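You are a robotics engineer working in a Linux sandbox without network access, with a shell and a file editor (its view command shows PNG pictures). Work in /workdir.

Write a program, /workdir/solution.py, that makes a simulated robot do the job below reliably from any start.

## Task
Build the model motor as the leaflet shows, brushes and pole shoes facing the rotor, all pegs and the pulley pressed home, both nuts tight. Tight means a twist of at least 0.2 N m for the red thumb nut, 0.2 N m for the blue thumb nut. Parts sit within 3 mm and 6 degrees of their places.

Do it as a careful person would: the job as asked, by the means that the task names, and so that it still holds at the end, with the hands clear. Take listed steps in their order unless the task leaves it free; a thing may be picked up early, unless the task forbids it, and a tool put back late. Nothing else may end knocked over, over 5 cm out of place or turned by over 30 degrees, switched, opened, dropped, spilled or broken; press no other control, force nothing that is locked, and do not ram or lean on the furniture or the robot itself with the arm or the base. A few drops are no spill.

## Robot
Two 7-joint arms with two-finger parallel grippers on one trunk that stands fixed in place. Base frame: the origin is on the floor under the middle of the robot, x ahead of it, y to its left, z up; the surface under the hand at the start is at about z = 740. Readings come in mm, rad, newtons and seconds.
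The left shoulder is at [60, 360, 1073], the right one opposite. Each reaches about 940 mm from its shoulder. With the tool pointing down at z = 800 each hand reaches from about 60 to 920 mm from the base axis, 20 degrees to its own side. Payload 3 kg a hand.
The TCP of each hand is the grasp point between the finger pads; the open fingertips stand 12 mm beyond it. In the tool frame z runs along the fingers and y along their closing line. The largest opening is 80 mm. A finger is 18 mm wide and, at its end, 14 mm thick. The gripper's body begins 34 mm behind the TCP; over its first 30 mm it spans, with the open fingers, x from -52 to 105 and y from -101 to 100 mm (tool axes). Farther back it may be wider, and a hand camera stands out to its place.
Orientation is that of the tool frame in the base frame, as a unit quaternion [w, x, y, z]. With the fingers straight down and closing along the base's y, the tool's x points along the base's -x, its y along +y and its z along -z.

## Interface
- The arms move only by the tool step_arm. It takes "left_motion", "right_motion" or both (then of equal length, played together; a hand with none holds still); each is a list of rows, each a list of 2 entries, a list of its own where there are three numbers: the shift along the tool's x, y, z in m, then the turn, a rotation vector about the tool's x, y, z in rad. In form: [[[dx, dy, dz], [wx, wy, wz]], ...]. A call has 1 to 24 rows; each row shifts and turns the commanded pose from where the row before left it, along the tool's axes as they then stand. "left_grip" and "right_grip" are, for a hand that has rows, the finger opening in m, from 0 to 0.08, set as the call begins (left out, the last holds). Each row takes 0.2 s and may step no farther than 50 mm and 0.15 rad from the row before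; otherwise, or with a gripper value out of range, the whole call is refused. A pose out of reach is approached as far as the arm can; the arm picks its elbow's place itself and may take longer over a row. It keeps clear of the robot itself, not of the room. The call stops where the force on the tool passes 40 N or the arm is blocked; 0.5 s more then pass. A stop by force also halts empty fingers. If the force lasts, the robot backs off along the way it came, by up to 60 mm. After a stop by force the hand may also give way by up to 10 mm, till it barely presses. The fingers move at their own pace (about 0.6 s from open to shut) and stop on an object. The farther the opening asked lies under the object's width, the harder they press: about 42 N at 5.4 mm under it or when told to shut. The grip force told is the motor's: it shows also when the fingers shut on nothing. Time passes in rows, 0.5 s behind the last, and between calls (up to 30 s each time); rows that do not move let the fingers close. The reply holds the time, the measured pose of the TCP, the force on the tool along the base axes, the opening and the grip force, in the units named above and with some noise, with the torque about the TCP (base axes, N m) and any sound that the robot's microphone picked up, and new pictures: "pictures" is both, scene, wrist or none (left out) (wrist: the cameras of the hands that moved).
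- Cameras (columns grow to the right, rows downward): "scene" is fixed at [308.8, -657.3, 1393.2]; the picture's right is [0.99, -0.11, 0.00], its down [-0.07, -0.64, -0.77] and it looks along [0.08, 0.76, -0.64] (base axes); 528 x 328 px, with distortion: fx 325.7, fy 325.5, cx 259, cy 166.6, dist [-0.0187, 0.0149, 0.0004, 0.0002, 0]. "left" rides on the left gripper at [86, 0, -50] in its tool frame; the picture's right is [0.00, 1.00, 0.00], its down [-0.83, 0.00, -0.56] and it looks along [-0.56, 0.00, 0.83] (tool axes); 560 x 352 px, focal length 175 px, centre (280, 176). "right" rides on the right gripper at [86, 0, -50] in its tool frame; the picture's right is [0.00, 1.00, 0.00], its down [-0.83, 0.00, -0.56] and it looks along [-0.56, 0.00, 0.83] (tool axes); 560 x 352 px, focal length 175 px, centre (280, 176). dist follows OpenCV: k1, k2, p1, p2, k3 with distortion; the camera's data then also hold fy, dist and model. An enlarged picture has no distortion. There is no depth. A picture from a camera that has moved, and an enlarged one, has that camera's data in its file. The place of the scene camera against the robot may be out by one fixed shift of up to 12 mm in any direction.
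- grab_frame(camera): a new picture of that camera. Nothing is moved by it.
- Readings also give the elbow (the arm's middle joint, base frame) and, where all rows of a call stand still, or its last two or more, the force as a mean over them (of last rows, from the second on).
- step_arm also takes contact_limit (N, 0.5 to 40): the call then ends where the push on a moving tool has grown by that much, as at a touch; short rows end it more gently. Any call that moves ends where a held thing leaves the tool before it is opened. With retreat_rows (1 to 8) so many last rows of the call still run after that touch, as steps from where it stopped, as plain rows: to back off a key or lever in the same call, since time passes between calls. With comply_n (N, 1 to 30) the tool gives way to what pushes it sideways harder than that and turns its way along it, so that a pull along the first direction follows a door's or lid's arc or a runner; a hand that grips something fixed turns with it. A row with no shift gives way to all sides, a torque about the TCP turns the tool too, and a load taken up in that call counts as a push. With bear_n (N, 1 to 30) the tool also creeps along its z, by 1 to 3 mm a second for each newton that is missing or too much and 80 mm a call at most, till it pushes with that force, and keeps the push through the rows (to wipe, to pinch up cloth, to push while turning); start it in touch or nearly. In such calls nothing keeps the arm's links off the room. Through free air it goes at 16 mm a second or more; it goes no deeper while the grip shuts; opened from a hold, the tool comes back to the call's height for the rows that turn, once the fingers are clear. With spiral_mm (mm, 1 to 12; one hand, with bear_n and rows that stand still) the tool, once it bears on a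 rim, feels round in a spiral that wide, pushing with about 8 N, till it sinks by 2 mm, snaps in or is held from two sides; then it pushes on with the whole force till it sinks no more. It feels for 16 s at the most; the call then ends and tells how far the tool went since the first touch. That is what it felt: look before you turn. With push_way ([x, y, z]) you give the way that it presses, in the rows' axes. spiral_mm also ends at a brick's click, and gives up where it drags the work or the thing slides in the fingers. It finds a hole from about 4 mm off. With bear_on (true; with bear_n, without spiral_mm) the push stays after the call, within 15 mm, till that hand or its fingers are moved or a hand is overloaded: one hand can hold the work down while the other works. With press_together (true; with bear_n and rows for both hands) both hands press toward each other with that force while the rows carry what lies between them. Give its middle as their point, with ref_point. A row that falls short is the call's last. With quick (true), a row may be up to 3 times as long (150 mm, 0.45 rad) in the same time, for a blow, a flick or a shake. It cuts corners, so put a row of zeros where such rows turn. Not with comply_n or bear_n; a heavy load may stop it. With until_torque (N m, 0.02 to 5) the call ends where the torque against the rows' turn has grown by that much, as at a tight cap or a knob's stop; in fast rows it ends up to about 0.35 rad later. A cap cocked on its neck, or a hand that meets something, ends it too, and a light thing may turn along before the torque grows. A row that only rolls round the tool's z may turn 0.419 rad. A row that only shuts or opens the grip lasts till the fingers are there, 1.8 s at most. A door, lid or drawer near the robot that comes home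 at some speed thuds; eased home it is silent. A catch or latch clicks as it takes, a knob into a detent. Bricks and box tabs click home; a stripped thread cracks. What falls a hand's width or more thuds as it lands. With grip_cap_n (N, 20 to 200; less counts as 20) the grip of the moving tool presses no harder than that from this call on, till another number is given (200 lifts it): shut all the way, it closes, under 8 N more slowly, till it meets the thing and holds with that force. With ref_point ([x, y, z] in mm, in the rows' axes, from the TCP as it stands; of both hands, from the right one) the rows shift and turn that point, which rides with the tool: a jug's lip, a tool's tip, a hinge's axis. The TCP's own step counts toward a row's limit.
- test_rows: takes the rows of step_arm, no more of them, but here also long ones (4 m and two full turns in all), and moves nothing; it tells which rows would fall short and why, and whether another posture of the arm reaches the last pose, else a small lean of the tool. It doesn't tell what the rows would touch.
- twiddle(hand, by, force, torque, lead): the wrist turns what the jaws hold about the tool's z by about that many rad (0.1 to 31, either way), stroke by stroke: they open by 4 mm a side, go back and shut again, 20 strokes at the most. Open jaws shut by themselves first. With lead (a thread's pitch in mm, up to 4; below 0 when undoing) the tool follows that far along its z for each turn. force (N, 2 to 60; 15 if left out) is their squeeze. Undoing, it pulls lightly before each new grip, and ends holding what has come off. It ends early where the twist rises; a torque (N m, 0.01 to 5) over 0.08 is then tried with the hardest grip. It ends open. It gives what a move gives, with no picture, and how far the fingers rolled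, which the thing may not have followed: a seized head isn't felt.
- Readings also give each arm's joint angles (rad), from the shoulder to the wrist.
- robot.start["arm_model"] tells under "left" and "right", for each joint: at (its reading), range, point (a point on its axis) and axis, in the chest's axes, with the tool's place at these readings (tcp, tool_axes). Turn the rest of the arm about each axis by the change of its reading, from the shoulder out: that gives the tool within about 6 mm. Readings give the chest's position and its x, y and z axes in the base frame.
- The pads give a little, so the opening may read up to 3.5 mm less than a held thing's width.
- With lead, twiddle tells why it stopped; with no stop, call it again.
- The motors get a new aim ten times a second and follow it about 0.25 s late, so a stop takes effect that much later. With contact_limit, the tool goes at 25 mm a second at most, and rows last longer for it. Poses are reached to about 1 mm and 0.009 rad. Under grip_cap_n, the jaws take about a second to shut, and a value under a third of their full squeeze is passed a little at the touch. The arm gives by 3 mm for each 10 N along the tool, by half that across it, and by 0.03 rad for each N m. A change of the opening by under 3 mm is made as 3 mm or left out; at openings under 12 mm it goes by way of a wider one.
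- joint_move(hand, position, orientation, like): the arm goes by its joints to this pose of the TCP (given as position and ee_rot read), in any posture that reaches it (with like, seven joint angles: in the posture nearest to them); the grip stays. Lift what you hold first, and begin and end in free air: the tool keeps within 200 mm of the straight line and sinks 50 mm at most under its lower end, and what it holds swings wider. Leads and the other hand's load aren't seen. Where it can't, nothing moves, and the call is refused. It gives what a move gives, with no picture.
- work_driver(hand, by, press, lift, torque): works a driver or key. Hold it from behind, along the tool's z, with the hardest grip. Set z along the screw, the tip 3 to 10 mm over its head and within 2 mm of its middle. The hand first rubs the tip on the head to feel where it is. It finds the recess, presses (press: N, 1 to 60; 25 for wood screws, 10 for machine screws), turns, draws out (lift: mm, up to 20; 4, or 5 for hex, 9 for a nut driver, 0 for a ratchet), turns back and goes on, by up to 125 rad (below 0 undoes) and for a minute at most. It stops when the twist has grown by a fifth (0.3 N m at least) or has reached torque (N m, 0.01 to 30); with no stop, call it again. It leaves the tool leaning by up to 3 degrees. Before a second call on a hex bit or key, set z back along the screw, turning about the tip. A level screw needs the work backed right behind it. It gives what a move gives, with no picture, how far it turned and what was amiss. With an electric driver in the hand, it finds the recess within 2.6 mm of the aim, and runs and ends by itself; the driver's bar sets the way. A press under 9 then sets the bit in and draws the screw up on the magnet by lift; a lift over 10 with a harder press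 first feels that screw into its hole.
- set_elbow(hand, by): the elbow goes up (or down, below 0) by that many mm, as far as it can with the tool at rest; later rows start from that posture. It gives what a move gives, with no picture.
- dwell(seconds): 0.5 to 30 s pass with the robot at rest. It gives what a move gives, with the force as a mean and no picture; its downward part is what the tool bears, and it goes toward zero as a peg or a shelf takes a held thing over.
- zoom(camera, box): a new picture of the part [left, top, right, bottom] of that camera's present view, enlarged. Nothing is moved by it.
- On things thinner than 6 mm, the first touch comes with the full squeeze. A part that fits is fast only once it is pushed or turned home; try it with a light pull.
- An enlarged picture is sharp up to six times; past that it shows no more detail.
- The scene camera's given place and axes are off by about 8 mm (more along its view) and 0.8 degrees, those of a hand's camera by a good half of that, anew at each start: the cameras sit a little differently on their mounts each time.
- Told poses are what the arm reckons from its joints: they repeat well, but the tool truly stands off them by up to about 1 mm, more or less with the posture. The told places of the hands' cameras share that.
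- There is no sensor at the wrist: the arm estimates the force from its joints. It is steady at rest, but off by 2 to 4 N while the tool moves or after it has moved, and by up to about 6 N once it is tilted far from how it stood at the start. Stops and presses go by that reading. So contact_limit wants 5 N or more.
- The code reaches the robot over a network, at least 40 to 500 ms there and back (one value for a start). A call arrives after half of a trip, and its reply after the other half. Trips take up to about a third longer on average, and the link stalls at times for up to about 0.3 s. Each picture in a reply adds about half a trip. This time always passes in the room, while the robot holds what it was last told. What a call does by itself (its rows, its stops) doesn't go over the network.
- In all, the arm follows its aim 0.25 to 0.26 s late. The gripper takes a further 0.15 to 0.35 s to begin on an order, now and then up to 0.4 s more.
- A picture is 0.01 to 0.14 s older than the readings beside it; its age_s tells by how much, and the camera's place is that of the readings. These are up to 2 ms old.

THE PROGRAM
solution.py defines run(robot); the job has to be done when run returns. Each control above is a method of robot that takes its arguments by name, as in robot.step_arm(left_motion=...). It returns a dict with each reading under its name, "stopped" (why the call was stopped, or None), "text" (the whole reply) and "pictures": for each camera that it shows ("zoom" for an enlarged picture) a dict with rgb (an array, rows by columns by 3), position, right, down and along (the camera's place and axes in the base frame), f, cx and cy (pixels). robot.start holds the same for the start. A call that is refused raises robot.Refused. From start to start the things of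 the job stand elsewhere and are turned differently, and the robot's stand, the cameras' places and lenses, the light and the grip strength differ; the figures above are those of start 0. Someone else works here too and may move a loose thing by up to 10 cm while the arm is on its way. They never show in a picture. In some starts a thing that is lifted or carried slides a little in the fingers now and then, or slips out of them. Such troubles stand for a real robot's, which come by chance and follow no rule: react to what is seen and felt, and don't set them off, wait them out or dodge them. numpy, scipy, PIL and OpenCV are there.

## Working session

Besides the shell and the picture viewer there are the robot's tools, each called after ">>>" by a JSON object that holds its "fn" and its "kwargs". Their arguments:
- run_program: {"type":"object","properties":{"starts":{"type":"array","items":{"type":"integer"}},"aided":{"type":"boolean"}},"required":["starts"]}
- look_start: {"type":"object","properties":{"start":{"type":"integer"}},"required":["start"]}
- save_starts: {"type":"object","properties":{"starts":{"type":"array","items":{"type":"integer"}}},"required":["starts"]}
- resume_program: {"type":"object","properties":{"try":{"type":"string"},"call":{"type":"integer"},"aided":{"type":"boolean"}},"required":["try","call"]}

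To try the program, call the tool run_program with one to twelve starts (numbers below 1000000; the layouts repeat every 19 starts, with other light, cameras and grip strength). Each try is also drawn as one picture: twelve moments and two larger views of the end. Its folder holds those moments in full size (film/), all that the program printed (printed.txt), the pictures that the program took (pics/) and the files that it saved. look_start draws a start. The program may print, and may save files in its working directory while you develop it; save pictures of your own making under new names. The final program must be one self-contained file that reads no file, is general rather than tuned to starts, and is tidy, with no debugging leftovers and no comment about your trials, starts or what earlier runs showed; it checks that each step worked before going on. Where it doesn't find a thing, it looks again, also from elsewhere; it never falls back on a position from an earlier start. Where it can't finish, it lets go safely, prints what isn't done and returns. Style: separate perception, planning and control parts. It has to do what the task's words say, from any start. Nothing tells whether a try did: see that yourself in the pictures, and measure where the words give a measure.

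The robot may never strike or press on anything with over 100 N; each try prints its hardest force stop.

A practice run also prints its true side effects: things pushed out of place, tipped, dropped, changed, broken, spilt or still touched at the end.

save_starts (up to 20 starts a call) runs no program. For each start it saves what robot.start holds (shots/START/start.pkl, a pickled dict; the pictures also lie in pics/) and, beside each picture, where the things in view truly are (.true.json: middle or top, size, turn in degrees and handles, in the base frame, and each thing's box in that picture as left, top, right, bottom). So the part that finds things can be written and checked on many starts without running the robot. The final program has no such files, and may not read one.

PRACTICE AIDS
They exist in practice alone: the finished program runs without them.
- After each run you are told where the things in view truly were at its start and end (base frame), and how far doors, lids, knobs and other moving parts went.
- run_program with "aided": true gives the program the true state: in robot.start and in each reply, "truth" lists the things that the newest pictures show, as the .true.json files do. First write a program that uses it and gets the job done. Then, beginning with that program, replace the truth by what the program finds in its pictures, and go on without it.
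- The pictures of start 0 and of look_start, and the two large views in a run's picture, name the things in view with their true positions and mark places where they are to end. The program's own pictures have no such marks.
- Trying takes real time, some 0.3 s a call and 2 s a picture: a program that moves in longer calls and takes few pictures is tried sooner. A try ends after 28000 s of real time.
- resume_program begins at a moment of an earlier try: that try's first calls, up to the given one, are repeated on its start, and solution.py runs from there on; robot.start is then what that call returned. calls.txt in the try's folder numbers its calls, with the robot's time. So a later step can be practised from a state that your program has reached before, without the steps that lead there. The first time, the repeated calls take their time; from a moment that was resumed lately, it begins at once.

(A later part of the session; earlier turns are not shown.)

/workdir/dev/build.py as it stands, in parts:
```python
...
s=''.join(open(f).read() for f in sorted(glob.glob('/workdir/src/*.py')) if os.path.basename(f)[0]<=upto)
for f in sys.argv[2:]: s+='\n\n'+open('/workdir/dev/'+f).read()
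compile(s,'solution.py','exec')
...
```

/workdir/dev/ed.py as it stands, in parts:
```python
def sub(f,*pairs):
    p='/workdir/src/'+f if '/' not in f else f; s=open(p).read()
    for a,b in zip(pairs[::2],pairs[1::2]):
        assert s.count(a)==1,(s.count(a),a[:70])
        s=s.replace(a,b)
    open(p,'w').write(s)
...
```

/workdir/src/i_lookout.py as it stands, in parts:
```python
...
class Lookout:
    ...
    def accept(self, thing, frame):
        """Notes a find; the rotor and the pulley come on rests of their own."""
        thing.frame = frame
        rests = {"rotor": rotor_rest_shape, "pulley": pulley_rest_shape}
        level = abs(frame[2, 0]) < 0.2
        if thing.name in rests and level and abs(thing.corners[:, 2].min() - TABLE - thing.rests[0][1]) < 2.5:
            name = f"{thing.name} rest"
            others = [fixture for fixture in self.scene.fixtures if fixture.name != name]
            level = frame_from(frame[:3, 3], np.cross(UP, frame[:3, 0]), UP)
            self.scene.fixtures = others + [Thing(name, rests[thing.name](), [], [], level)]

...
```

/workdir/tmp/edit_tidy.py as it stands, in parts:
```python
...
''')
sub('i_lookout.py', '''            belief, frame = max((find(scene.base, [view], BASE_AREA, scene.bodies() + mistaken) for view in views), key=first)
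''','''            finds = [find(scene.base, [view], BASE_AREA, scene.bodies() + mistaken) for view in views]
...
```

```bash
cd /workdir && python3 - <<'EOF'
import sys
sys.path.insert(0,'/workdir/dev')
from ed import sub
sub('i_lookout.py','''        level = abs(frame[2, 0]) < 0.2
        if thing.name in rests and level and abs''','''        lies_flat = abs(frame[2, 0]) < 0.2
        if thing.name in rests and lies_flat and abs''')
EOF
python3 dev/build.py z; sed -n 525,568p src/f_planner.py; sed -n 55,82p src/i_lookout.py; sed -n 186,199p src/i_lookout.py; sed -n 344,360p src/i_lookout.py; sed -n 300,318p src/d_search.py
```

```text
3011 lines
        border = ConvexHull(self.ground).equations
        return (points[..., :2] @ border[:, :2].T + border[:, 2]).max(axis=-1) < 6

    def dragging(self, part):
        """(Stop, last tool pose) for sliding a part under the fingertips to where it can be taken, or None."""
        start, outline = part.frame, part.cloud
        centre = carry(start, part.shape.centre)
        top = outline[np.linalg.norm(outline[:, :2] - centre[:2], axis=1) < 14, 2].max()
        cloud = self.scene.cloud(centre, 380, part)
        beside = KDTree(cloud[cloud[:, 2] > outline[:, 2].min() + 1])
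        least = min(beside.query(outline[::3])[0].min() - 1, 4)
        span = part.span if abs(start[2, 2]) > 0.99 else 0.0
        presses = [frame_from((*centre[:2], top), turn("z", yaw)[:3, :3] @ (start[:3, 1] if span else X), -Z)
                   @ turn("y", lean) @ shift(x, 0, -12)
                   for x, lean in ((0, 0), (-3, 0), (3, 0), (9, 20), (-9, -20))
                   for yaw in range(0, 360, 180 if span else 15)]
        presses.sort(key=lambda tool: -room_for(hand_boxes(round(span)), tool, cloud, 5))

        def change(share, length, way, yaw):
            return pose(centre + share * length * turn("z", way)[:3, 0]) @ turn("z", share * yaw) @ pose(-centre)

        def complete(*move):
            path = [change(share, *move) for share in np.linspace(0, 1, 3 + int(move[0] + abs(move[2])) // 10)]
            if not self.on_known_ground(carry(path[-1], centre)) or any(
                    beside.query(carry(step, outline[::3]), distance_upper_bound=5)[0].min() < least for step in path):
                return None
            for share in (0.7, 1):
                with self.scene.supposing({part: change(share, *move) @ start}):
                    if self.lifting(part) is None:
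                        return None
            for tool, (_, side) in itertools.product(presses[:24], sorted(self.sides_for(centre))):
                if room_along(hand_boxes(round(span)), [step @ tool for step in [shift(z=40), *path]], cloud) > 2:
                    stop = self.stop(side, Grasp(inverse(start) @ tool, span, np.zeros(3)), start)
                    if stop and self.kinematics[side].solve(path[-1] @ tool, stop.joints) is not None:
                        return 0.0, (stop, path[-1] @ tool)
            return None

        yaws = (0, 45, -45, 80, -80) if span else (0,)
        moves = itertools.product((0, 20, 35, 55, 80, 110, 150, 200), range(0, 360, 30), yaws)
        return cheapest([(length / 30 + abs(yaw) / 60, length, way, yaw) for length, way, yaw in moves
                         if length or (yaw and not way)], complete, 60)[1]

    def free_spots(self, part):
        """(cost, point) of spots with room for a part: on the holders, or on the table amid the job's things."""
        return taken

    def first_survey(self):
        """Finds the leaflet and the base, measures the cameras on the base, and finds everything else."""
        scene, mistaken = self.scene, []
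        for _ in range(3):
            taken = self.panoramas()
            views = [view for _, view in taken]
            self.find_leaflet(views)
            finds = [find(scene.base, [view], BASE_AREA, scene.bodies() + mistaken) for view in views]
            belief, frame = max(finds, key=first)
            if belief < 0.15:
                continue
            scene.base.frame = frame
            if not self.calibrate(self.mover.arms["left"], taken):
                mistaken = [] if mistaken else [scene.base.body]
            elif self.calibrate(self.mover.arms["right"], taken):
                self.find_leaflet(views)
                return self.search(views, self.job_area())
            scene.base.frame = None
        raise Trouble("the base was not found")

    def job_area(self):
        x, y, _ = self.scene.base.middle if self.scene.base.frame is not None else self.scene.base.last_seen
        return (x - 290, x + 280), (y - 520, y + 520)

    def find_leaflet(self, views):
        foot = Thing("leaflet", leaflet_foot_shape(), [(Z, 5.2)], [np.eye(4)])
            scene.move_base(frame)

    def accept(self, thing, frame):
        """Notes a find; the rotor and the pulley come on rests of their own."""
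        thing.frame = frame
        rests = {"rotor": rotor_rest_shape, "pulley": pulley_rest_shape}
        lies_flat = abs(frame[2, 0]) < 0.2
        if thing.name in rests and lies_flat and abs(thing.corners[:, 2].min() - TABLE - thing.rests[0][1]) < 2.5:
            name = f"{thing.name} rest"
            others = [fixture for fixture in self.scene.fixtures if fixture.name != name]
            level = frame_from(frame[:3, 3], np.cross(UP, frame[:3, 0]), UP)
            self.scene.fixtures = others + [Thing(name, rests[thing.name](), [], [], level)]

    def review(self, views):
        return None

    def inspect(self, part, yaws=(0, 80, -80, 160)):
        """Goes to measure a part's seating, from one side after another till it is seen there."""
        for yaw in yaws:
            middle = carry(self.scene.seat_of(part), part.shape.middle)
            arm = self.mover.free_arm(middle)
            tools = [looking_at(middle, distance + part.shape.radius, yaw) for distance in (130, 160, 190)]
            if self.mover.visit(arm, tools):
                proud = self.measure_seating(arm, part)
                if proud is not None:
                    return proud
        return None

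    def is_flush(self, part):
        """Whether a part is down on its seat. From two opposite sides, its sideways play cancels out."""
        readings = [self.inspect(part, (yaw, yaw / 2, 0)) for yaw in (80, -80)]

def sharpen(thing, frame, view, views, others):
    """Fits a coarse pose to all views, both as it lies and free to tilt and rise; gives (belief, pose)."""
    shape, middle = thing.shape, carry(frame, thing.shape.middle)
    views = list(dict.fromkeys([view, *views_onto(middle, views)]))
    steps = np.diag([3, 3, 1, 0.2, 0.2, min(6 / shape.radius, 0.15)])
    lying, poses = [climb(shape, views, frame, steps[[0, 1, 5]], 100)], []
    if isinstance(thing, Part):
        ray = unit(view.camera[:3, 3] - middle)
        free = climb(shape, views, pose(7 * ray) @ frame, np.vstack([steps, [*(9 * ray), 0, 0, 0]]))
        free = fit_pose(shape, views, free, (2, 2, 3, 5, 5, 3), (3, 2, 1.5, 1.2), others)
        lying.append(thing.rest_near(free, 3.5, 7))
        poses.append((0.0, out_of_table(shape, free)))
    on_table = (2, 2, 0.1, 0.1, 0.1, 2)
    poses += [(0.05 * thing.stands_still(place), fit_pose(shape, views, place, on_table, (3, 2, 1.2), others))
              for place in lying if place is not None]
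    return max(((bonus + belief_in(shape, views, place, others), place) for bonus, place in poses), key=first)
```

>>> {"fn": "run_program", "kwargs": {"starts": [82,83,84,85,86,87,88,89,90,91], "aided": false}}

```text
start 82: the program ran to its end; ended at 1597 s after 932 calls; force stops 1, the hardest at 40 N; side effects: none; picture: runs/047_start82/film.png
truly, at the start (base frame, mm): motor rotor middle [389.0, -92.0, 770.0], turned -174.0 degrees; field coil middle [635.0, 238.0, 753.0], turned -167.0 degrees; field coil middle [407.0, -254.0, 753.0], turned 176.0 degrees; steel bridge middle [427.0, 200.0, 745.0], turned 74.0 degrees; black bearing post middle [698.0, 80.0, 747.0], turned -133.0 degrees; white bearing post middle [418.0, -337.0, 747.0], turned -129.0 degrees; black bearing cap middle [555.0, 288.0, 747.0], turned -154.0 degrees; white bearing cap middle [396.0, -425.0, 747.0], turned -68.0 degrees; orange pulley middle [526.0, -422.0, 762.0], turned 162.0 degrees; yellow brush holder middle [376.0, 126.0, 747.0], turned 48.0 degrees; green brush holder middle [565.0, -510.0, 747.0], turned -40.0 degrees; red pole shoe middle [447.0, 294.0, 755.0], turned -101.0 degrees; blue pole shoe middle [678.0, -159.0, 753.0], turned 38.0 degrees; red thumb nut middle [443.0, 43.0, 747.0], turned 28.0 degrees; blue thumb nut middle [443.0, -519.0, 747.0], turned -12.0 degrees; motor base middle [550.0, -100.0, 751.0], turned -90.0 degrees
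truly, at the end (base frame, mm): motor rotor middle [550.0, -96.0, 798.0], turned 180.0 degrees; field coil middle [518.0, -106.0, 832.0], turned 26.0 degrees; field coil middle [583.0, -106.0, 832.0], turned 10.0 degrees; steel bridge middle [551.0, -106.0, 851.0], turned 90.0 degrees; black bearing post middle [550.0, -22.0, 775.0], turned 90.0 degrees; white bearing post middle [550.0, -154.0, 775.0], turned 90.0 degrees; black bearing cap middle [550.0, -22.0, 806.0], turned -90.0 degrees; white bearing cap middle [550.0, -154.0, 806.0], turned 90.0 degrees; orange pulley middle [550.0, -178.0, 798.0], turned 180.0 degrees; yellow brush holder middle [523.0, -58.0, 779.0], turned -90.0 degrees; green brush holder middle [578.0, -58.0, 779.0], turned -90.0 degrees; red pole shoe middle [521.0, -106.0, 807.0], turned -90.0 degrees; blue pole shoe middle [579.0, -107.0, 807.0], turned -90.0 degrees; red thumb nut middle [517.0, -106.0, 863.0], turned -165.0 degrees; blue thumb nut middle [583.0, -107.0, 863.0], turned -26.0 degrees; pocket meter middle [535.0, -640.0, 748.0], turned -85.0 degrees
the yellow brush holder has to be taken afresh
the yellow brush holder has slipped out of the left hand
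the motor is built

start 83: the program ran to its end; ended at 1875 s after 875 calls; force stops 0; side effects: none; picture: runs/047_start83/film.png
truly, at the start (base frame, mm): motor rotor middle [326.0, -43.0, 770.0], turned -167.0 degrees; field coil middle [597.0, 308.0, 753.0], turned -132.0 degrees; field coil middle [313.0, -351.0, 753.0], turned 123.0 degrees; steel bridge middle [303.0, 119.0, 745.0], turned 154.0 degrees; black bearing post middle [450.0, 272.0, 747.0], turned 114.0 degrees; white bearing post middle [472.0, -383.0, 747.0], turned -9.0 degrees; black bearing cap middle [585.0, -7.0, 747.0], turned 176.0 degrees; white bearing cap middle [437.0, -460.0, 747.0], turned -127.0 degrees; orange pulley middle [308.0, -261.0, 762.0], turned -159.0 degrees; yellow brush holder middle [453.0, 76.0, 747.0], turned -111.0 degrees; green brush holder middle [512.0, -371.0, 747.0], turned 151.0 degrees; red pole shoe middle [570.0, 90.0, 755.0], turned -83.0 degrees; blue pole shoe middle [596.0, -320.0, 753.0], turned 22.0 degrees; red thumb nut middle [296.0, 298.0, 747.0], turned 164.0 degrees; blue thumb nut middle [603.0, -74.0, 747.0], turned -136.0 degrees; motor parts holder middle [475.0, -255.0, 750.0], turned -90.0 degrees
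truly, at the end (base frame, mm): motor rotor middle [449.0, -49.0, 798.0], turned -179.0 degrees; field coil middle [482.0, -59.0, 832.0], turned 58.0 degrees; field coil middle [416.0, -60.0, 832.0], turned 48.0 degrees; steel bridge middle [449.0, -60.0, 851.0], turned -89.0 degrees; black bearing post middle [448.0, 24.0, 775.0], turned 91.0 degrees; white bearing post middle [449.0, -108.0, 775.0], turned -89.0 degrees; black bearing cap middle [448.0, 24.0, 806.0], turned -89.0 degrees; white bearing cap middle [449.0, -108.0, 805.0], turned 91.0 degrees; orange pulley middle [450.0, -131.0, 798.0], turned 1.0 degrees; yellow brush holder middle [420.0, -12.0, 779.0], turned -89.0 degrees; green brush holder middle [476.0, -11.0, 779.0], turned -89.0 degrees; red pole shoe middle [420.0, -60.0, 806.0], turned -89.0 degrees; blue pole shoe middle [477.0, -60.0, 807.0], turned -89.0 degrees; red thumb nut middle [416.0, -60.0, 863.0], turned -108.0 degrees; blue thumb nut middle [481.0, -60.0, 863.0], turned -176.0 degrees; pocket meter middle [435.0, -590.0, 748.0], turned -85.0 degrees
the motor is built

start 84: the program ran to its end; ended at 1642 s after 937 calls; force stops 5, the hardest at 55 N; side effects: none; picture: runs/047_start84/film.png
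truly, at the start (base frame, mm): motor rotor middle [278.0, -150.0, 770.0], turned -179.0 degrees; field coil middle [579.0, -34.0, 753.0], turned -16.0 degrees; field coil middle [598.0, -168.0, 753.0], turned -98.0 degrees; steel bridge middle [522.0, 310.0, 745.0], turned -117.0 degrees; black bearing post middle [585.0, 110.0, 747.0], turned 91.0 degrees; white bearing post middle [596.0, -310.0, 747.0], turned 47.0 degrees; black bearing cap middle [305.0, 203.0, 747.0], turned 164.0 degrees; white bearing cap middle [345.0, -216.0, 747.0], turned -79.0 degrees; orange pulley middle [301.0, -439.0, 762.0], turned -154.0 degrees; yellow brush holder middle [459.0, 220.0, 747.0], turned -2.0 degrees; green brush holder middle [349.0, -354.0, 747.0], turned 43.0 degrees; red pole shoe middle [314.0, 48.0, 755.0], turned -33.0 degrees; blue pole shoe middle [400.0, -522.0, 753.0], turned 64.0 degrees; red thumb nut middle [274.0, 155.0, 747.0], turned 3.0 degrees; blue thumb nut middle [412.0, -438.0, 747.0], turned 176.0 degrees; motor parts holder middle [475.0, 105.0, 750.0], turned -90.0 degrees
truly, at the end (base frame, mm): motor rotor middle [449.0, -94.0, 798.0], turned 0.0 degrees; field coil middle [482.0, -105.0, 832.0], turned -176.0 degrees; field coil middle [416.0, -105.0, 832.0], turned 109.0 degrees; steel bridge middle [450.0, -106.0, 851.0], turned -90.0 degrees; black bearing post middle [449.0, -21.0, 775.0], turned 90.0 degrees; white bearing post middle [449.0, -153.0, 775.0], turned -90.0 degrees; black bearing cap middle [449.0, -21.0, 806.0], turned -90.0 degrees; white bearing cap middle [449.0, -153.0, 806.0], turned 90.0 degrees; orange pulley middle [449.0, -177.0, 798.0], turned 180.0 degrees; yellow brush holder middle [422.0, -57.0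, 779.0], turned -90.0 degrees; green brush holder middle [478.0, -57.0, 782.0], turned -90.0 degrees; red pole shoe middle [420.0, -105.0, 806.0], turned -90.0 degrees; blue pole shoe middle [478.0, -105.0, 807.0], turned -90.0 degrees; red thumb nut middle [416.0, -105.0, 863.0], turned -21.0 degrees; blue thumb nut middle [482.0, -105.0, 863.0], turned -7.0 degrees; pocket meter middle [435.0, -640.0, 748.0], turned -85.0 degrees
the black post has slipped out of the left hand
the second coil has slipped out of the right hand
the motor is built

start 85: the program ran to its end; ended at 2053 s after 991 calls; force stops 0; side effects: none; picture: runs/047_start85/film.png
truly, at the start (base frame, mm): motor rotor middle [300.0, -124.0, 770.0], turned 170.0 degrees; field coil middle [583.0, -223.0, 753.0], turned -54.0 degrees; field coil middle [279.0, -319.0, 753.0], turned 73.0 degrees; steel bridge middle [648.0, 146.0, 745.0], turned -18.0 degrees; black bearing post middle [441.0, -28.0, 747.0], turned 0.0 degrees; white bearing post middle [266.0, -420.0, 747.0], turned 113.0 degrees; black bearing cap middle [628.0, 131.0, 757.0], turned 162.0 degrees; white bearing cap middle [376.0, -563.0, 747.0], turned 47.0 degrees; orange pulley middle [536.0, -480.0, 762.0], turned 169.0 degrees; yellow brush holder middle [342.0, 87.0, 747.0], turned -44.0 degrees; green brush holder middle [316.0, -480.0, 747.0], turned -166.0 degrees; red pole shoe middle [341.0, -317.0, 755.0], turned 3.0 degrees; blue pole shoe middle [569.0, -47.0, 753.0], turned -170.0 degrees; blue thumb nut middle [465.0, -537.0, 747.0], turned 154.0 degrees; motor leaflet middle [748.0, -174.0, 873.0], turned -95.0 degrees; motor base middle [450.0, -150.0, 751.0], turned -90.0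 degrees
truly, at the end (base frame, mm): motor rotor middle [450.0, -147.0, 798.0], turned 0.0 degrees; field coil middle [483.0, -158.0, 832.0], turned -143.0 degrees; field coil middle [417.0, -158.0, 832.0], turned -81.0 degrees; steel bridge middle [450.0, -158.0, 851.0], turned -90.0 degrees; black bearing post middle [450.0, -74.0, 775.0], turned 90.0 degrees; white bearing post middle [450.0, -206.0, 775.0], turned -90.0 degrees; black bearing cap middle [450.0, -74.0, 806.0], turned -90.0 degrees; white bearing cap middle [450.0, -206.0, 806.0], turned 90.0 degrees; orange pulley middle [450.0, -229.0, 798.0], turned 179.0 degrees; yellow brush holder middle [422.0, -110.0, 779.0], turned -90.0 degrees; red pole shoe middle [421.0, -158.0, 806.0], turned -90.0 degrees; blue pole shoe middle [479.0, -158.0, 807.0], turned -90.0 degrees; red thumb nut middle [417.0, -158.0, 863.0], turned 51.0 degrees; blue thumb nut middle [483.0, -158.0, 863.0], turned 119.0 degrees; pocket meter middle [435.0, -690.0, 748.0], turned -85.0 degrees; teal kit box inner wall middle [450.0, -770.0, 741.0], turned to 0.0 degrees (shut 90.0, open 0.0)
truly, parts that move: teal kit box inner wall turns from 90 (shut) to 0 (open) degrees: 0 at the start, 0 to 0 on the way, 0 at the end
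the black post has slipped out of the right hand
the pulley has to be taken afresh
the motor is built

start 86: the program ran to its end; ended at 1573 s after 941 calls; force stops 0; side effects: none; picture: runs/047_start86/film.png
truly, at the start (base frame, mm): motor rotor middle [317.0, -111.0, 770.0], turned 176.0 degrees; field coil middle [357.0, 149.0, 753.0], turned 3.0 degrees; field coil middle [361.0, -297.0, 753.0], turned 22.0 degrees; steel bridge middle [292.0, 121.0, 745.0], turned 1.0 degrees; black bearing post middle [433.0, 251.0, 747.0], turned -91.0 degrees; white bearing post middle [573.0, -232.0, 747.0], turned -120.0 degrees; black bearing cap middle [572.0, -38.0, 747.0], turned -80.0 degrees; white bearing cap middle [517.0, -415.0, 747.0], turned 7.0 degrees; orange pulley middle [454.0, -446.0, 762.0], turned -172.0 degrees; yellow brush holder middle [280.0, 25.0, 747.0], turned 169.0 degrees; green brush holder middle [347.0, -527.0, 747.0], turned 51.0 degrees; red pole shoe middle [576.0, 48.0, 755.0], turned 162.0 degrees; blue pole shoe middle [597.0, -123.0, 753.0], turned -63.0 degrees; red thumb nut middle [533.0, 233.0, 747.0], turned 82.0 degrees; blue thumb nut middle [577.0, -432.0, 747.0], turned -150.0 degrees; motor parts holder middle [475.0, 105.0, 750.0], turned -90.0 degrees
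truly, at the end (base frame, mm): motor rotor middle [450.0, -99.0, 798.0], turned 180.0 degrees; field coil middle [417.0, -110.0, 832.0], turned 176.0 degrees; field coil middle [483.0, -109.0, 832.0], turned -148.0 degrees; steel bridge middle [451.0, -110.0, 851.0], turned 90.0 degrees; black bearing post middle [450.0, -26.0, 775.0], turned 90.0 degrees; white bearing post middle [450.0, -158.0, 775.0], turned -90.0 degrees; black bearing cap middle [450.0, -26.0, 806.0], turned -90.0 degrees; white bearing cap middle [450.0, -158.0, 806.0], turned 90.0 degrees; orange pulley middle [450.0, -181.0, 798.0], turned 180.0 degrees; yellow brush holder middle [423.0, -62.0, 779.0], turned -90.0 degrees; green brush holder middle [478.0, -62.0, 779.0], turned -90.0 degrees; red pole shoe middle [421.0, -110.0, 807.0], turned -90.0 degrees; blue pole shoe middle [479.0, -110.0, 807.0], turned -90.0 degrees; red thumb nut middle [417.0, -110.0, 863.0], turned 58.0 degrees; blue thumb nut middle [483.0, -110.0, 863.0], turned -163.0 degrees; pocket meter middle [435.0, -640.0, 748.0], turned -85.0 degrees
the white post has slipped out of the right hand
the right arm was stopped on its way
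the black cap has slipped out of the right hand
the pulley has to be taken afresh
the motor is built

start 87: the program ran to its end; ended at 1537 s after 863 calls; force stops 2, the hardest at 40 N; side effects: none; picture: runs/047_start87/film.png
truly, at the start (base frame, mm): motor rotor middle [385.0, 40.0, 770.0], turned -177.0 degrees; field coil middle [387.0, 286.0, 753.0], turned 64.0 degrees; field coil middle [462.0, -95.0, 753.0], turned -165.0 degrees; steel bridge middle [470.0, 381.0, 745.0], turned 91.0 degrees; black bearing post middle [652.0, 387.0, 747.0], turned 105.0 degrees; white bearing post middle [405.0, -206.0, 747.0], turned -9.0 degrees; black bearing cap middle [695.0, 181.0, 747.0], turned -11.0 degrees; white bearing cap middle [439.0, -349.0, 747.0], turned -106.0 degrees; orange pulley middle [427.0, -280.0, 762.0], turned -144.0 degrees; yellow brush holder middle [680.0, 271.0, 747.0], turned -104.0 degrees; green brush holder middle [548.0, -257.0, 747.0], turned -83.0 degrees; red pole shoe middle [452.0, 256.0, 755.0], turned -2.0 degrees; blue pole shoe middle [629.0, -372.0, 753.0], turned -36.0 degrees; red thumb nut middle [657.0, 17.0, 747.0], turned 3.0 degrees; blue thumb nut middle [530.0, -315.0, 747.0], turned 74.0 degrees; motor parts holder middle [575.0, 255.0, 750.0], turned -90.0 degrees
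truly, at the end (base frame, mm): motor rotor middle [551.0, 53.0, 798.0], turned 180.0 degrees; field coil middle [583.0, 42.0, 832.0], turned -134.0 degrees; field coil middle [518.0, 42.0, 832.0], turned 14.0 degrees; steel bridge middle [550.0, 43.0, 851.0], turned 90.0 degrees; black bearing post middle [551.0, 126.0, 775.0], turned 90.0 degrees; white bearing post middle [551.0, -6.0, 775.0], turned 90.0 degrees; black bearing cap middle [551.0, 126.0, 806.0], turned -90.0 degrees; white bearing cap middle [551.0, -6.0, 806.0], turned 90.0 degrees; orange pulley middle [551.0, -30.0, 798.0], turned 180.0 degrees; yellow brush holder middle [523.0, 90.0, 779.0], turned -90.0 degrees; green brush holder middle [579.0, 90.0, 780.0], turned -90.0 degrees; red pole shoe middle [522.0, 42.0, 807.0], turned -90.0 degrees; blue pole shoe middle [579.0, 42.0, 807.0], turned -90.0 degrees; red thumb nut middle [518.0, 42.0, 863.0], turned 1.0 degrees; blue thumb nut middle [583.0, 42.0, 863.0], turned 53.0 degrees; teal kit box right front ear middle [439.0, -624.0, 741.0], turned to -0.0 degrees (shut 90.0, open 0.0)
truly, parts that move: teal kit box right front ear turns from 90 (shut) to 0 (open) degrees: -0 at the start, -0 to -0 on the way, -0 at the end
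the motor is built

start 88: the program ran to its end; ended at 1770 s after 1011 calls; force stops 4, the hardest at 49 N; side effects: none; picture: runs/047_start88/film.png
truly, at the start (base frame, mm): motor rotor middle [309.0, -22.0, 770.0], turned -168.0 degrees; field coil middle [544.0, 279.0, 753.0], turned -125.0 degrees; field coil middle [462.0, -376.0, 753.0], turned 110.0 degrees; steel bridge middle [562.0, -17.0, 745.0], turned -162.0 degrees; black bearing post middle [311.0, 319.0, 747.0], turned 55.0 degrees; white bearing post middle [651.0, -344.0, 747.0], turned 145.0 degrees; black bearing cap middle [368.0, 167.0, 747.0], turned -18.0 degrees; white bearing cap middle [576.0, -118.0, 747.0], turned -130.0 degrees; orange pulley middle [358.0, -409.0, 762.0], turned -174.0 degrees; yellow brush holder middle [432.0, 276.0, 747.0], turned 5.0 degrees; green brush holder middle [306.0, -280.0, 747.0], turned 8.0 degrees; red pole shoe middle [297.0, 188.0, 755.0], turned 72.0 degrees; blue pole shoe middle [555.0, -467.0, 753.0], turned -114.0 degrees; red thumb nut middle [595.0, 153.0, 747.0], turned 136.0 degrees; blue thumb nut middle [601.0, -251.0, 747.0], turned 133.0 degrees; motor parts holder middle [475.0, -255.0, 750.0], turned -90.0 degrees
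truly, at the end (base frame, mm): motor rotor middle [450.0, -49.0, 798.0], turned 180.0 degrees; field coil middle [483.0, -60.0, 832.0], turned 12.0 degrees; field coil middle [417.0, -60.0, 832.0], turned 77.0 degrees; steel bridge middle [450.0, -59.0, 851.0], turned 89.0 degrees; black bearing post middle [451.0, 24.0, 775.0], turned 90.0 degrees; white bearing post middle [450.0, -108.0, 775.0], turned -90.0 degrees; black bearing cap middle [451.0, 24.0, 806.0], turned -90.0 degrees; white bearing cap middle [450.0, -108.0, 805.0], turned 90.0 degrees; orange pulley middle [450.0, -131.0, 798.0], turned 0.0 degrees; yellow brush holder middle [423.0, -12.0, 779.0], turned -90.0 degrees; green brush holder middle [478.0, -12.0, 779.0], turned -90.0 degrees; red pole shoe middle [422.0, -60.0, 807.0], turned -90.0 degrees; blue pole shoe middle [479.0, -60.0, 806.0], turned -90.0 degrees; red thumb nut middle [418.0, -60.0, 863.0], turned 112.0 degrees; blue thumb nut middle [483.0, -60.0, 863.0], turned -61.0 degrees; pocket meter middle [435.0, -590.0, 748.0], turned -85.0 degrees
the red nut has moved
the motor is built

start 89: the program ran to its end; ended at 1680 s after 902 calls; force stops 0; side effects: none; picture: runs/047_start89/film.png
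truly, at the start (base frame, mm): motor rotor middle [311.0, -64.0, 770.0], turned -162.0 degrees; field coil middle [340.0, 67.0, 753.0], turned 96.0 degrees; field coil middle [553.0, 1.0, 753.0], turned 99.0 degrees; steel bridge middle [413.0, 322.0, 745.0], turned 175.0 degrees; black bearing post middle [516.0, 319.0, 747.0], turned 175.0 degrees; white bearing post middle [583.0, -239.0, 747.0], turned -85.0 degrees; black bearing cap middle [328.0, 291.0, 747.0], turned 9.0 degrees; white bearing cap middle [289.0, -301.0, 747.0], turned -66.0 degrees; orange pulley middle [357.0, -394.0, 762.0], turned -175.0 degrees; yellow brush holder middle [295.0, 161.0, 747.0], turned -75.0 degrees; green brush holder middle [588.0, -159.0, 747.0], turned 23.0 degrees; red pole shoe middle [467.0, 60.0, 772.0], turned 0.0 degrees; blue pole shoe middle [530.0, -394.0, 753.0], turned -160.0 degrees; red thumb nut middle [669.0, 167.0, 747.0], turned 69.0 degrees; blue thumb nut middle [302.0, -238.0, 747.0], turned 24.0 degrees; motor parts holder middle [443.0, 169.0, 750.0], turned -91.0 degrees
truly, at the end (base frame, mm): motor rotor middle [450.0, -47.0, 798.0], turned 180.0 degrees; field coil middle [483.0, -59.0, 832.0], turned -106.0 degrees; field coil middle [417.0, -58.0, 832.0], turned 35.0 degrees; steel bridge middle [450.0, -59.0, 851.0], turned -90.0 degrees; black bearing post middle [450.0, 25.0, 775.0], turned 90.0 degrees; white bearing post middle [450.0, -107.0, 775.0], turned -90.0 degrees; black bearing cap middle [450.0, 25.0, 806.0], turned -90.0 degrees; white bearing cap middle [450.0, -107.0, 806.0], turned 90.0 degrees; orange pulley middle [450.0, -130.0, 798.0], turned 0.0 degrees; yellow brush holder middle [422.0, -11.0, 779.0],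 turned -90.0 degrees; green brush holder middle [478.0, -10.0, 779.0], turned -90.0 degrees; red pole shoe middle [421.0, -58.0, 807.0], turned -90.0 degrees; blue pole shoe middle [479.0, -59.0, 807.0], turned -90.0 degrees; red thumb nut middle [417.0, -58.0, 863.0], turned 45.0 degrees; blue thumb nut middle [483.0, -59.0, 863.0], turned -170.0 degrees; pocket meter middle [435.0, -590.0, 748.0], turned -85.0 degrees
the white post has moved
the motor is built

start 90: the program ran to its end; ended at 1504 s after 838 calls; force stops 2, the hardest at 45 N; side effects: none; picture: runs/047_start90/film.png
truly, at the start (base frame, mm): motor rotor middle [374.0, -114.0, 770.0], turned -177.0 degrees; field coil middle [347.0, 199.0, 753.0], turned 11.0 degrees; field coil middle [637.0, -169.0, 753.0], turned 67.0 degrees; steel bridge middle [447.0, 209.0, 745.0], turned -88.0 degrees; black bearing post middle [607.0, 216.0, 747.0], turned 58.0 degrees; white bearing post middle [486.0, -218.0, 756.0], turned -90.0 degrees; black bearing cap middle [647.0, 60.0, 747.0], turned 45.0 degrees; white bearing cap middle [644.0, -66.0, 747.0], turned 135.0 degrees; orange pulley middle [551.0, -445.0, 762.0], turned 167.0 degrees; yellow brush holder middle [350.0, 324.0, 747.0], turned 71.0 degrees; green brush holder middle [381.0, -269.0, 747.0], turned 98.0 degrees; red pole shoe middle [589.0, 326.0, 755.0], turned -65.0 degrees; blue pole shoe middle [612.0, -240.0, 753.0], turned 32.0 degrees; red thumb nut middle [347.0, 28.0, 747.0], turned 95.0 degrees; blue thumb nut middle [303.0, -118.0, 747.0], turned 11.0 degrees; motor base middle [500.0, -100.0, 751.0], turned -90.0 degrees
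truly, at the end (base frame, mm): motor rotor middle [500.0, -97.0, 798.0], turned -180.0 degrees; field coil middle [533.0, -108.0, 832.0], turned -137.0 degrees; field coil middle [467.0, -109.0, 832.0], turned -6.0 degrees; steel bridge middle [500.0, -108.0, 851.0], turned -90.0 degrees; black bearing post middle [500.0, -24.0, 775.0], turned -90.0 degrees; white bearing post middle [500.0, -156.0, 775.0], turned -90.0 degrees; black bearing cap middle [500.0, -24.0, 806.0], turned -90.0 degrees; white bearing cap middle [500.0, -156.0, 806.0], turned 90.0 degrees; orange pulley middle [501.0, -180.0, 798.0], turned -180.0 degrees; yellow brush holder middle [472.0, -60.0, 779.0], turned -90.0 degrees; green brush holder middle [528.0, -60.0, 779.0], turned -90.0 degrees; red pole shoe middle [471.0, -108.0, 807.0], turned -90.0 degrees; blue pole shoe middle [529.0, -108.0, 807.0], turned -90.0 degrees; red thumb nut middle [467.0, -108.0, 863.0], turned -106.0 degrees; blue thumb nut middle [533.0, -108.0, 863.0], turned 158.0 degrees; pocket meter middle [485.0, -640.0, 748.0], turned -85.0 degrees
the black cap has moved
the motor is built

start 91: the program ran to its end; ended at 1817 s after 930 calls; force stops 1, the hardest at 40 N; side effects: none; picture: runs/047_start91/film.png
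truly, at the start (base frame, mm): motor rotor middle [291.0, -112.0, 770.0], turned 174.0 degrees; field coil middle [357.0, 58.0, 753.0], turned -15.0 degrees; field coil middle [276.0, -253.0, 753.0], turned -101.0 degrees; steel bridge middle [323.0, 176.0, 745.0], turned -106.0 degrees; black bearing post middle [575.0, 15.0, 747.0], turned 179.0 degrees; white bearing post middle [563.0, -453.0, 747.0], turned 85.0 degrees; black bearing cap middle [344.0, 132.0, 747.0], turned 35.0 degrees; white bearing cap middle [479.0, -520.0, 747.0], turned -24.0 degrees; orange pulley middle [324.0, -484.0, 762.0], turned 162.0 degrees; yellow brush holder middle [270.0, 93.0, 747.0], turned 14.0 degrees; green brush holder middle [564.0, -101.0, 747.0], turned 1.0 degrees; red pole shoe middle [497.0, 148.0, 755.0], turned -105.0 degrees; blue pole shoe middle [590.0, -283.0, 753.0], turned -143.0 degrees; red thumb nut middle [439.0, 208.0, 747.0], turned 156.0 degrees; blue thumb nut middle [362.0, -366.0, 747.0], turned 157.0 degrees; motor leaflet middle [775.0, -164.0, 873.0], turned -81.0 degrees
truly, at the end (base frame, mm): motor rotor middle [450.0, -148.0, 798.0], turned -1.0 degrees; field coil middle [417.0, -158.0, 832.0], turned -53.0 degrees; field coil middle [482.0, -160.0, 832.0], turned 92.0 degrees; steel bridge middle [450.0, -159.0, 851.0], turned 89.0 degrees; black bearing post middle [451.0, -75.0, 775.0], turned 89.0 degrees; white bearing post middle [448.0, -207.0, 775.0], turned -91.0 degrees; black bearing cap middle [451.0, -75.0, 806.0], turned -91.0 degrees; white bearing cap middle [448.0, -207.0, 806.0], turned 89.0 degrees; orange pulley middle [448.0, -231.0, 798.0], turned 178.0 degrees; yellow brush holder middle [422.0, -110.0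, 779.0], turned -91.0 degrees; green brush holder middle [478.0, -112.0, 779.0], turned -91.0 degrees; red pole shoe middle [420.0, -158.0, 807.0], turned -91.0 degrees; blue pole shoe middle [478.0, -160.0, 806.0], turned -91.0 degrees; red thumb nut middle [416.0, -158.0, 863.0], turned 132.0 degrees; blue thumb nut middle [482.0, -160.0, 863.0], turned -51.0 degrees; pocket meter middle [435.0, -690.0, 748.0], turned -85.0 degrees
the pulley has to be taken afresh
the red pole shoe has slipped out of the left hand
the motor is built
```

```bash
cd /workdir && ls runs/047_start84 runs/047_start84/film | head -50; cat runs/047_start84/printed.txt; wc -l runs/047_start84/calls.txt; grep -n "snap\|stopped" runs/047_start84/calls.txt | cut -c1-260 | head -60
```

```text
runs/047_start84:
calls.txt
film
film.png
pics
printed.txt
solution.py

runs/047_start84/film:
00_0s.png
01_37s.png
02_95s.png
03_170s.png
04_265s.png
05_369s.png
06_565s.png
07_774s.png
08_954s.png
09_1116s.png
10_1414s.png
11_1642s.png
the black post has slipped out of the left hand
the second coil has slipped out of the right hand
the motor is built
935 runs/047_start84/calls.txt
```

View /workdir/runs/047_start84/film.png

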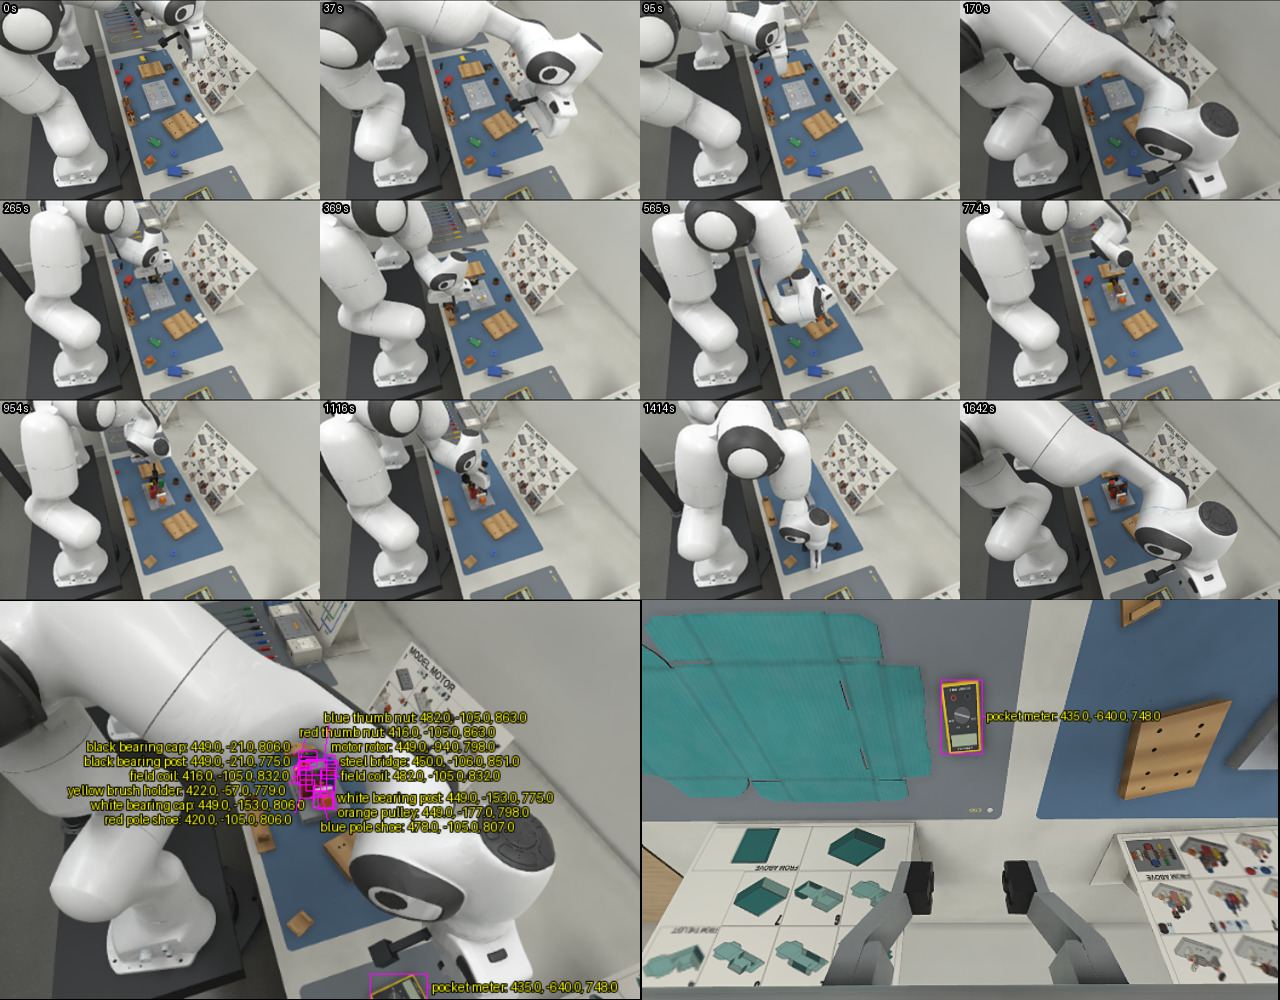

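```bash
cd /workdir && head -c 1500 runs/047_start84/calls.txt; echo; grep -c . runs/047_start84/calls.txt; ls runs/047_start84/pics | wc -l; ls runs/047_start84/pics | tail -5; cat dev/xdev.py
```

```text
1 3.3 s joint_move
2 6.3 s joint_move
3 7.4 s dwell
4 7.5 s grab_frame
5 7.7 s zoom
6 7.9 s zoom
7 8.1 s zoom
8 8.3 s zoom
9 11.3 s joint_move
10 12.4 s dwell
11 12.5 s grab_frame
12 12.7 s zoom
13 12.9 s zoom
14 13.1 s zoom
15 13.4 s zoom
16 16.1 s joint_move
17 17.3 s dwell
18 17.4 s grab_frame
19 17.6 s zoom
20 17.8 s zoom
21 18.0 s zoom
22 18.2 s zoom
23 22.1 s joint_move
24 23.2 s dwell
25 23.3 s grab_frame
26 23.5 s zoom
27 23.7 s zoom
28 23.9 s zoom
29 24.1 s zoom
30 27.7 s joint_move
31 31.5 s joint_move
32 32.6 s dwell
33 32.7 s grab_frame
34 32.9 s zoom
35 33.1 s zoom
36 33.3 s zoom
37 33.5 s zoom
38 36.6 s joint_move
39 37.7 s dwell
40 37.8 s grab_frame
41 38.0 s zoom
42 38.2 s zoom
43 38.4 s zoom
44 38.5 s zoom
45 41.4 s joint_move
46 42.5 s dwell
47 42.6 s grab_frame
48 42.8 s zoom
49 43.0 s zoom
50 43.2 s zoom
51 43.4 s zoom
52 47.2 s joint_move
53 48.3 s dwell
54 48.5 s grab_frame
55 48.7 s zoom
56 48.9 s zoom
57 49.1 s zoom
58 49.2 s zoom
59 60.1 s joint_move
60 63.0 s joint_move
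61 65.4 s joint_move
62 66.5 s dwell
63 66.7 s zoom
64 69.5 s joint_move
65 70.7 s dwell
66 70.8 s zoom
67 73.4 s joint_move
68 74.5 s dwell
69 74.7 s zoom
70 77.7 s joint_move
71 78.8 s dwell
72 79.0 s zoom
73 80.7 s joint_move
74 81.9 s dwell
75 82.0 s zoom
76 89.8 s joint_move
77 92.3 s joint_move
78 95.3 s joint_move
79 96.5 s dwell
80 96.6 s zoom
81 98.8 s joint_move
82 99.9 s dwell
83 100.0 s zoom
84 102.8 s joint_move
85 103.9 s dwell
86 104.0 s zoom
87 107.1 s joint_move
88 10
935
530
956_zoom.png
996_zoom.json
996_zoom.png
997_zoom.json
997_zoom.png
# ---- development wrapper: logging, overlays, checkpoints ----
import pickle, os, time, glob, traceback, builtins
from PIL import Image
np.set_printoptions(precision=2,suppress=True,linewidth=220)
LOG=open('log.txt','w',buffering=1)
def log(*a): print(*a,file=LOG)
CFG=eval(open('/workdir/dev/cfg.txt').read())
NC=[0]; NP=[0]; JOB=[None]; TRUTH={}
def rel(a,b):
    d=inverse(a)@b; return f'{np.round(d[:3,3],1)}{np.round(np.degrees(vector_of(d[:3,:3])),1)}'
def wrel(a,b,shape):
    return f'{np.round(carry(b,shape.middle)-carry(a,shape.middle),1)}{np.round(np.degrees(vector_of(b[:3,:3]@a[:3,:3].T)),1)}'
def print(*a,**k):
    if 'file' in k: return builtins.print(*a,**k)
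    log('!!',*a); NP[0]+=1
    if NP[0]<=3 or 'motor is built' in str(a[0]) or 'not done' in str(a[0]): builtins.print(NC[0],str(a[0])[:60])
class Proxy:
    def __init__(s,r,start): s.r=r; s.start=start; s.Refused=r.Refused
    def __getattr__(s,n):
        f=getattr(s.r,n)
        def g(**k):
            try: r=f(**k)
            except s.Refused as e: NC[0]+=1; log(NC[0],n,'REFUSED',str(e)[:40],JOB[0].mover.arms[k.get('hand','left')].joints,np.array(k.get('like',0)),np.array(k.get('position',0))); raise
            NC[0]+=1
            for t in r.get('truth',[]) or []: TRUTH[t['name']]=t
            if n not in('zoom','grab_frame','dwell'):
                h=k.get('hand') or ('left' if 'left_motion' in k else 'right')
                o={a:(np.round(b,3).tolist() if a!='hand' else b) for a,b in k.items() if a not in('left_motion','right_motion','hand','like','orientation','position')}
                ex=[l for l in r['text'].split('\n') if l and not l.startswith(('left','right','chest','clock','stopped','stops so far'))]
                log(f" {NC[0]} {r['clock']} {n[:4]} {h[0]}",' '.join(f'{a[:12]}={b}' for a,b in o.items()),np.array(r[h+'_position']),'F',np.array(r[h+'_contact_force']),'w',r[h+'_gripper_width'],(r['stopped'] or '').replace('stopped in ','').replace(' (the readings are from after the stop); the commanded pose is now the measured one','').replace(' (right hand)','').replace(' (left hand)','').replace('the force on the tool changed by as much as was asked; the commanded pose now lies on the row','TOUCH@@').split('@@')[0][:130],*[e[:400] for e in ex])
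            return r
        return g
def save_view(v,items,tag):
    im=v.rgb.copy()
    for shape,frame in items:
        idx=shape.edges_seen_from(carry(inverse(frame),v.camera[:3,3]))
        P=carry(frame,shape.edge_points[idx]); P=P[v.shows(P,[i for i in items if i[0] is not shape])]
        for u,w in v.project(P): cv2.circle(im,(int(round(u*16)),int(round(w*16))),10,(255,0,255),-1,cv2.LINE_AA,4)
    Image.fromarray(im).save(f'v{NC[0]:04d}_{tag}.jpg',quality=90)
    if CFG.get('keep'): pickle.dump(({'rgb':v.rgb,'f':v.focal,'cx':v.centre[0]+.5,'cy':v.centre[1]+.5},v.tool,v.camera,[f for _,f in items]),open(f'v{NC[0]:04d}_{tag}.pkl','wb'))
LAST=[None]; PREV=[]
def wrap_(cls,name,fn):
    old=getattr(cls,name)
    setattr(cls,name,lambda self,*a,**k: fn(old,self,*a,**k))
def _pic(old,self,*a):
    LAST[:]=[old(self,*a)]; PREV[:]=[*PREV[-1:],LAST[0]]; return LAST[0]
wrap_(Arm,'picture',_pic)
def _cl(old,self,arm,part,views,*a):
    f=part.frame; r=old(self,arm,part,views,*a); s=edge_support(part.shape,views[-1:],part.frame,self.scene.bodies(part))
    log(f'  look {NC[0]} {r} sup {s[0]:.2f}/{s[1]:.0f}',wrel(f,part.frame,part.shape)); save_view(views[-1],[part.body],'look'); return r
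wrap_(Lookout,'close_look',_cl)
def _ld(old,self,arm):
    g=arm.load.grasp.tool; p=arm.load.part
    try: r=old(self,arm)
    except Trouble:
        if p.frame is not None: save_view(LAST[0],[p.body],'load')
        raise
    F=LAST[0].tool@inverse(arm.load.grasp.tool); s=edge_support(p.shape,LAST,F,self.scene.bodies(p)); d=inverse(arm.load.grasp.tool)@g
    log(f'  load {NC[0]} slid={r} sup {s[0]:.2f}/{s[1]:.0f}',rel(np.eye(4),d)); save_view(LAST[0],[(p.shape,F)],'load'); return r
wrap_(Lookout,'check_load',_ld)
def _mo(old,self,arm,part,views):
    f=self.scene.base.frame; r=old(self,arm,part,views); m=self.scene.motor(); s=edge_support(m.shape,LAST,m.frame,[part.body])
    log(f'  motor {NC[0]} {r} sup {s[0]:.2f}/{s[1]:.0f}',rel(f@part.seat,m.frame@part.seat),m.frame[:3,3]); save_view(LAST[0],[m.body,part.body],'motor'); return r
wrap_(Lookout,'check_motor',_mo)
def _se(old,self,arm,part):
    f=self.scene.base.frame; p0=part.frame; r=old(self,arm,part); m=self.scene.motor(); s=edge_support(part.shape,PREV[:1],part.frame,[m.body]); s2=edge_support(m.shape,LAST,m.frame,[part.body])
    log(f'  seat {NC[0]} proud={r if r is None else round(r,2)} sup {s[0]:.2f} {s2[0]:.2f} base',rel(f,m.frame),'felt',np.round(carry(inverse(f@part.seat),carry(p0,part.shape.middle))-part.shape.middle,1)); save_view(PREV[0],[m.body,part.body],'seat'); return r
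wrap_(Lookout,'measure_seating',_se)
def desc(st): return st and f"{st.side[0]} w{st.grasp.width} tcp{np.round(st.grasp.tool[:3,3],0)} tilt{tilt_of(st.tool):.0f} str{st.cost:.1f} at{np.round(st.tool[:3,3])}"
for _n in('picking','placing','laying','handover','dragging','regripping'):
    def _pl(old,self,*a,_n=_n):
        t=time.time(); r=old(self,*a); log(f'  {_n} {a[0].name} {time.time()-t:.0f}s',[desc(x) for x in r] if isinstance(r,list) else (desc(r[0]),wrel(r[0].tool,r[1],a[0].shape)) if isinstance(r,tuple) else desc(r))
        if r is None and _n!='placing': pickle.dump(state(JOB[0]),open(f'none{NC[0]}.pkl','wb'))
        return r
    wrap_(Planner,_n,_pl)
def _way(old,self,side,joints,target,goal,*a):
    r=old(self,side,joints,target,goal,*a)
    if r is None or r[0]>110 or len(r[1])>3: log('  way',r and (r[0],len(r[1])),joints,goal)
    return r
wrap_(Planner,'way',_way)
_fm=fit_mount
def fit_mount(*a):
    r=_fm(*a); log(f'  mount {r[0]:.2f}',rel(NOMINAL_MOUNT,r[1]),r[2][:3,3],round(np.degrees(np.arctan2(r[2][1,0],r[2][0,0])),1)); return r
_tb=Fitter.twist_borne
def _tb2(arm,way):
    r=_tb(arm,way); log('  twist',round(r,2),arm.moment); return r
Fitter.twist_borne=staticmethod(_tb2)
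_find=find
def find(thing,*a):
    r=_find(thing,*a); log(f'  find {thing.name} {r[0]:.2f}',r[1] is not None and (np.round(carry(r[1],thing.shape.middle)),r[1][2,:3])); return r
_fs=find_on_seat
def find_on_seat(part,*a):
    r=_fs(part,*a); log(f'  onseat {part.name} {r[0]:.2f}'); return r
def _cf(old,self,thing,frame,**k):
    r=old(self,thing,frame,**k); log('  confirm',thing.name,np.round(carry(frame,thing.shape.middle)),r is not None and wrel(frame,r,thing.shape)); return r
wrap_(Lookout,'confirm',_cf)
def state(job):
    sc=job.scene
    return dict(n=NC[0],frames=[t.frame for t in [sc.base,*sc.holders,*sc.parts]],mounted=[p.mounted for p in sc.parts],fix=[(f.name,f.frame) for f in sc.fixtures],
      arms={s:(a.mount,a.aim) for s,a in job.mover.arms.items()},start=START[0])
def restore(sc,st):
    for t,f in zip([sc.base,*sc.holders,*sc.parts],st['frames']): t.frame=f
    for p,m in zip(sc.parts,st['mounted']): p.mounted=m
    sc.fixtures=[Thing(n,globals()[n.replace(' ','_')+'_shape'](),[],[],f) for n,f in st['fix']]
class Halt(Exception): pass
def _mount(old,self,part):
    k=self.scene.parts.index(part); pickle.dump(state(self),open(f'ck{k}.pkl','wb')); log(f'== {k} {part.name} call {NC[0]}')
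    if k>=CFG.get('stop',99): raise Halt
    return old(self,part)
wrap_(Job,'mount',_mount)
def _cg(old,self):
    pickle.dump(state(self),open('ck_s.pkl','wb')); log(f'== surveyed call {NC[0]}')
    if CFG.get('stop')==-1: raise Halt
    return old(self)
wrap_(Job,'clear_ground',_cg)
START=[None]
def run(robot):
    global ATTEMPTS
    ATTEMPTS=CFG.get('attempts',ATTEMPTS)
    st=CFG.get('resume') and pickle.load(open('/workdir/runs/'+CFG['resume']+'.pkl','rb'))
    START[0]=st['start'] if st else {**robot.start,'pictures':{k:{'rgb':np.broadcast_to(np.uint8(0),v['rgb'].shape),'f':v['f']} for k,v in robot.start['pictures'].items()}}
    global job
    job=JOB[0]=Job(Proxy(robot,START[0]))
    globals()["st"]=st
    if st:
        NC[0]=CFG.get('call',st['n']); restore(job.scene,st); r=robot.dwell(seconds=.5); NC[0]+=1
        for s,a in job.mover.arms.items(): a.read(r); a.mount,a.aim=st['arms'][s]
        job.lookout.first_survey=lambda:None
        if not CFG.get('clear'): job.clear_ground=lambda:None
    if 'hook' in CFG: exec(open('/workdir/dev/'+CFG['hook']).read(),globals())
    try: job.run()
    except Halt: pass
    except Exception: log(traceback.format_exc()); builtins.print(traceback.format_exc()[-500:])
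    pickle.dump(state(job),open('ck_end.pkl','wb')); log('== end',NC[0],time.process_time())
```

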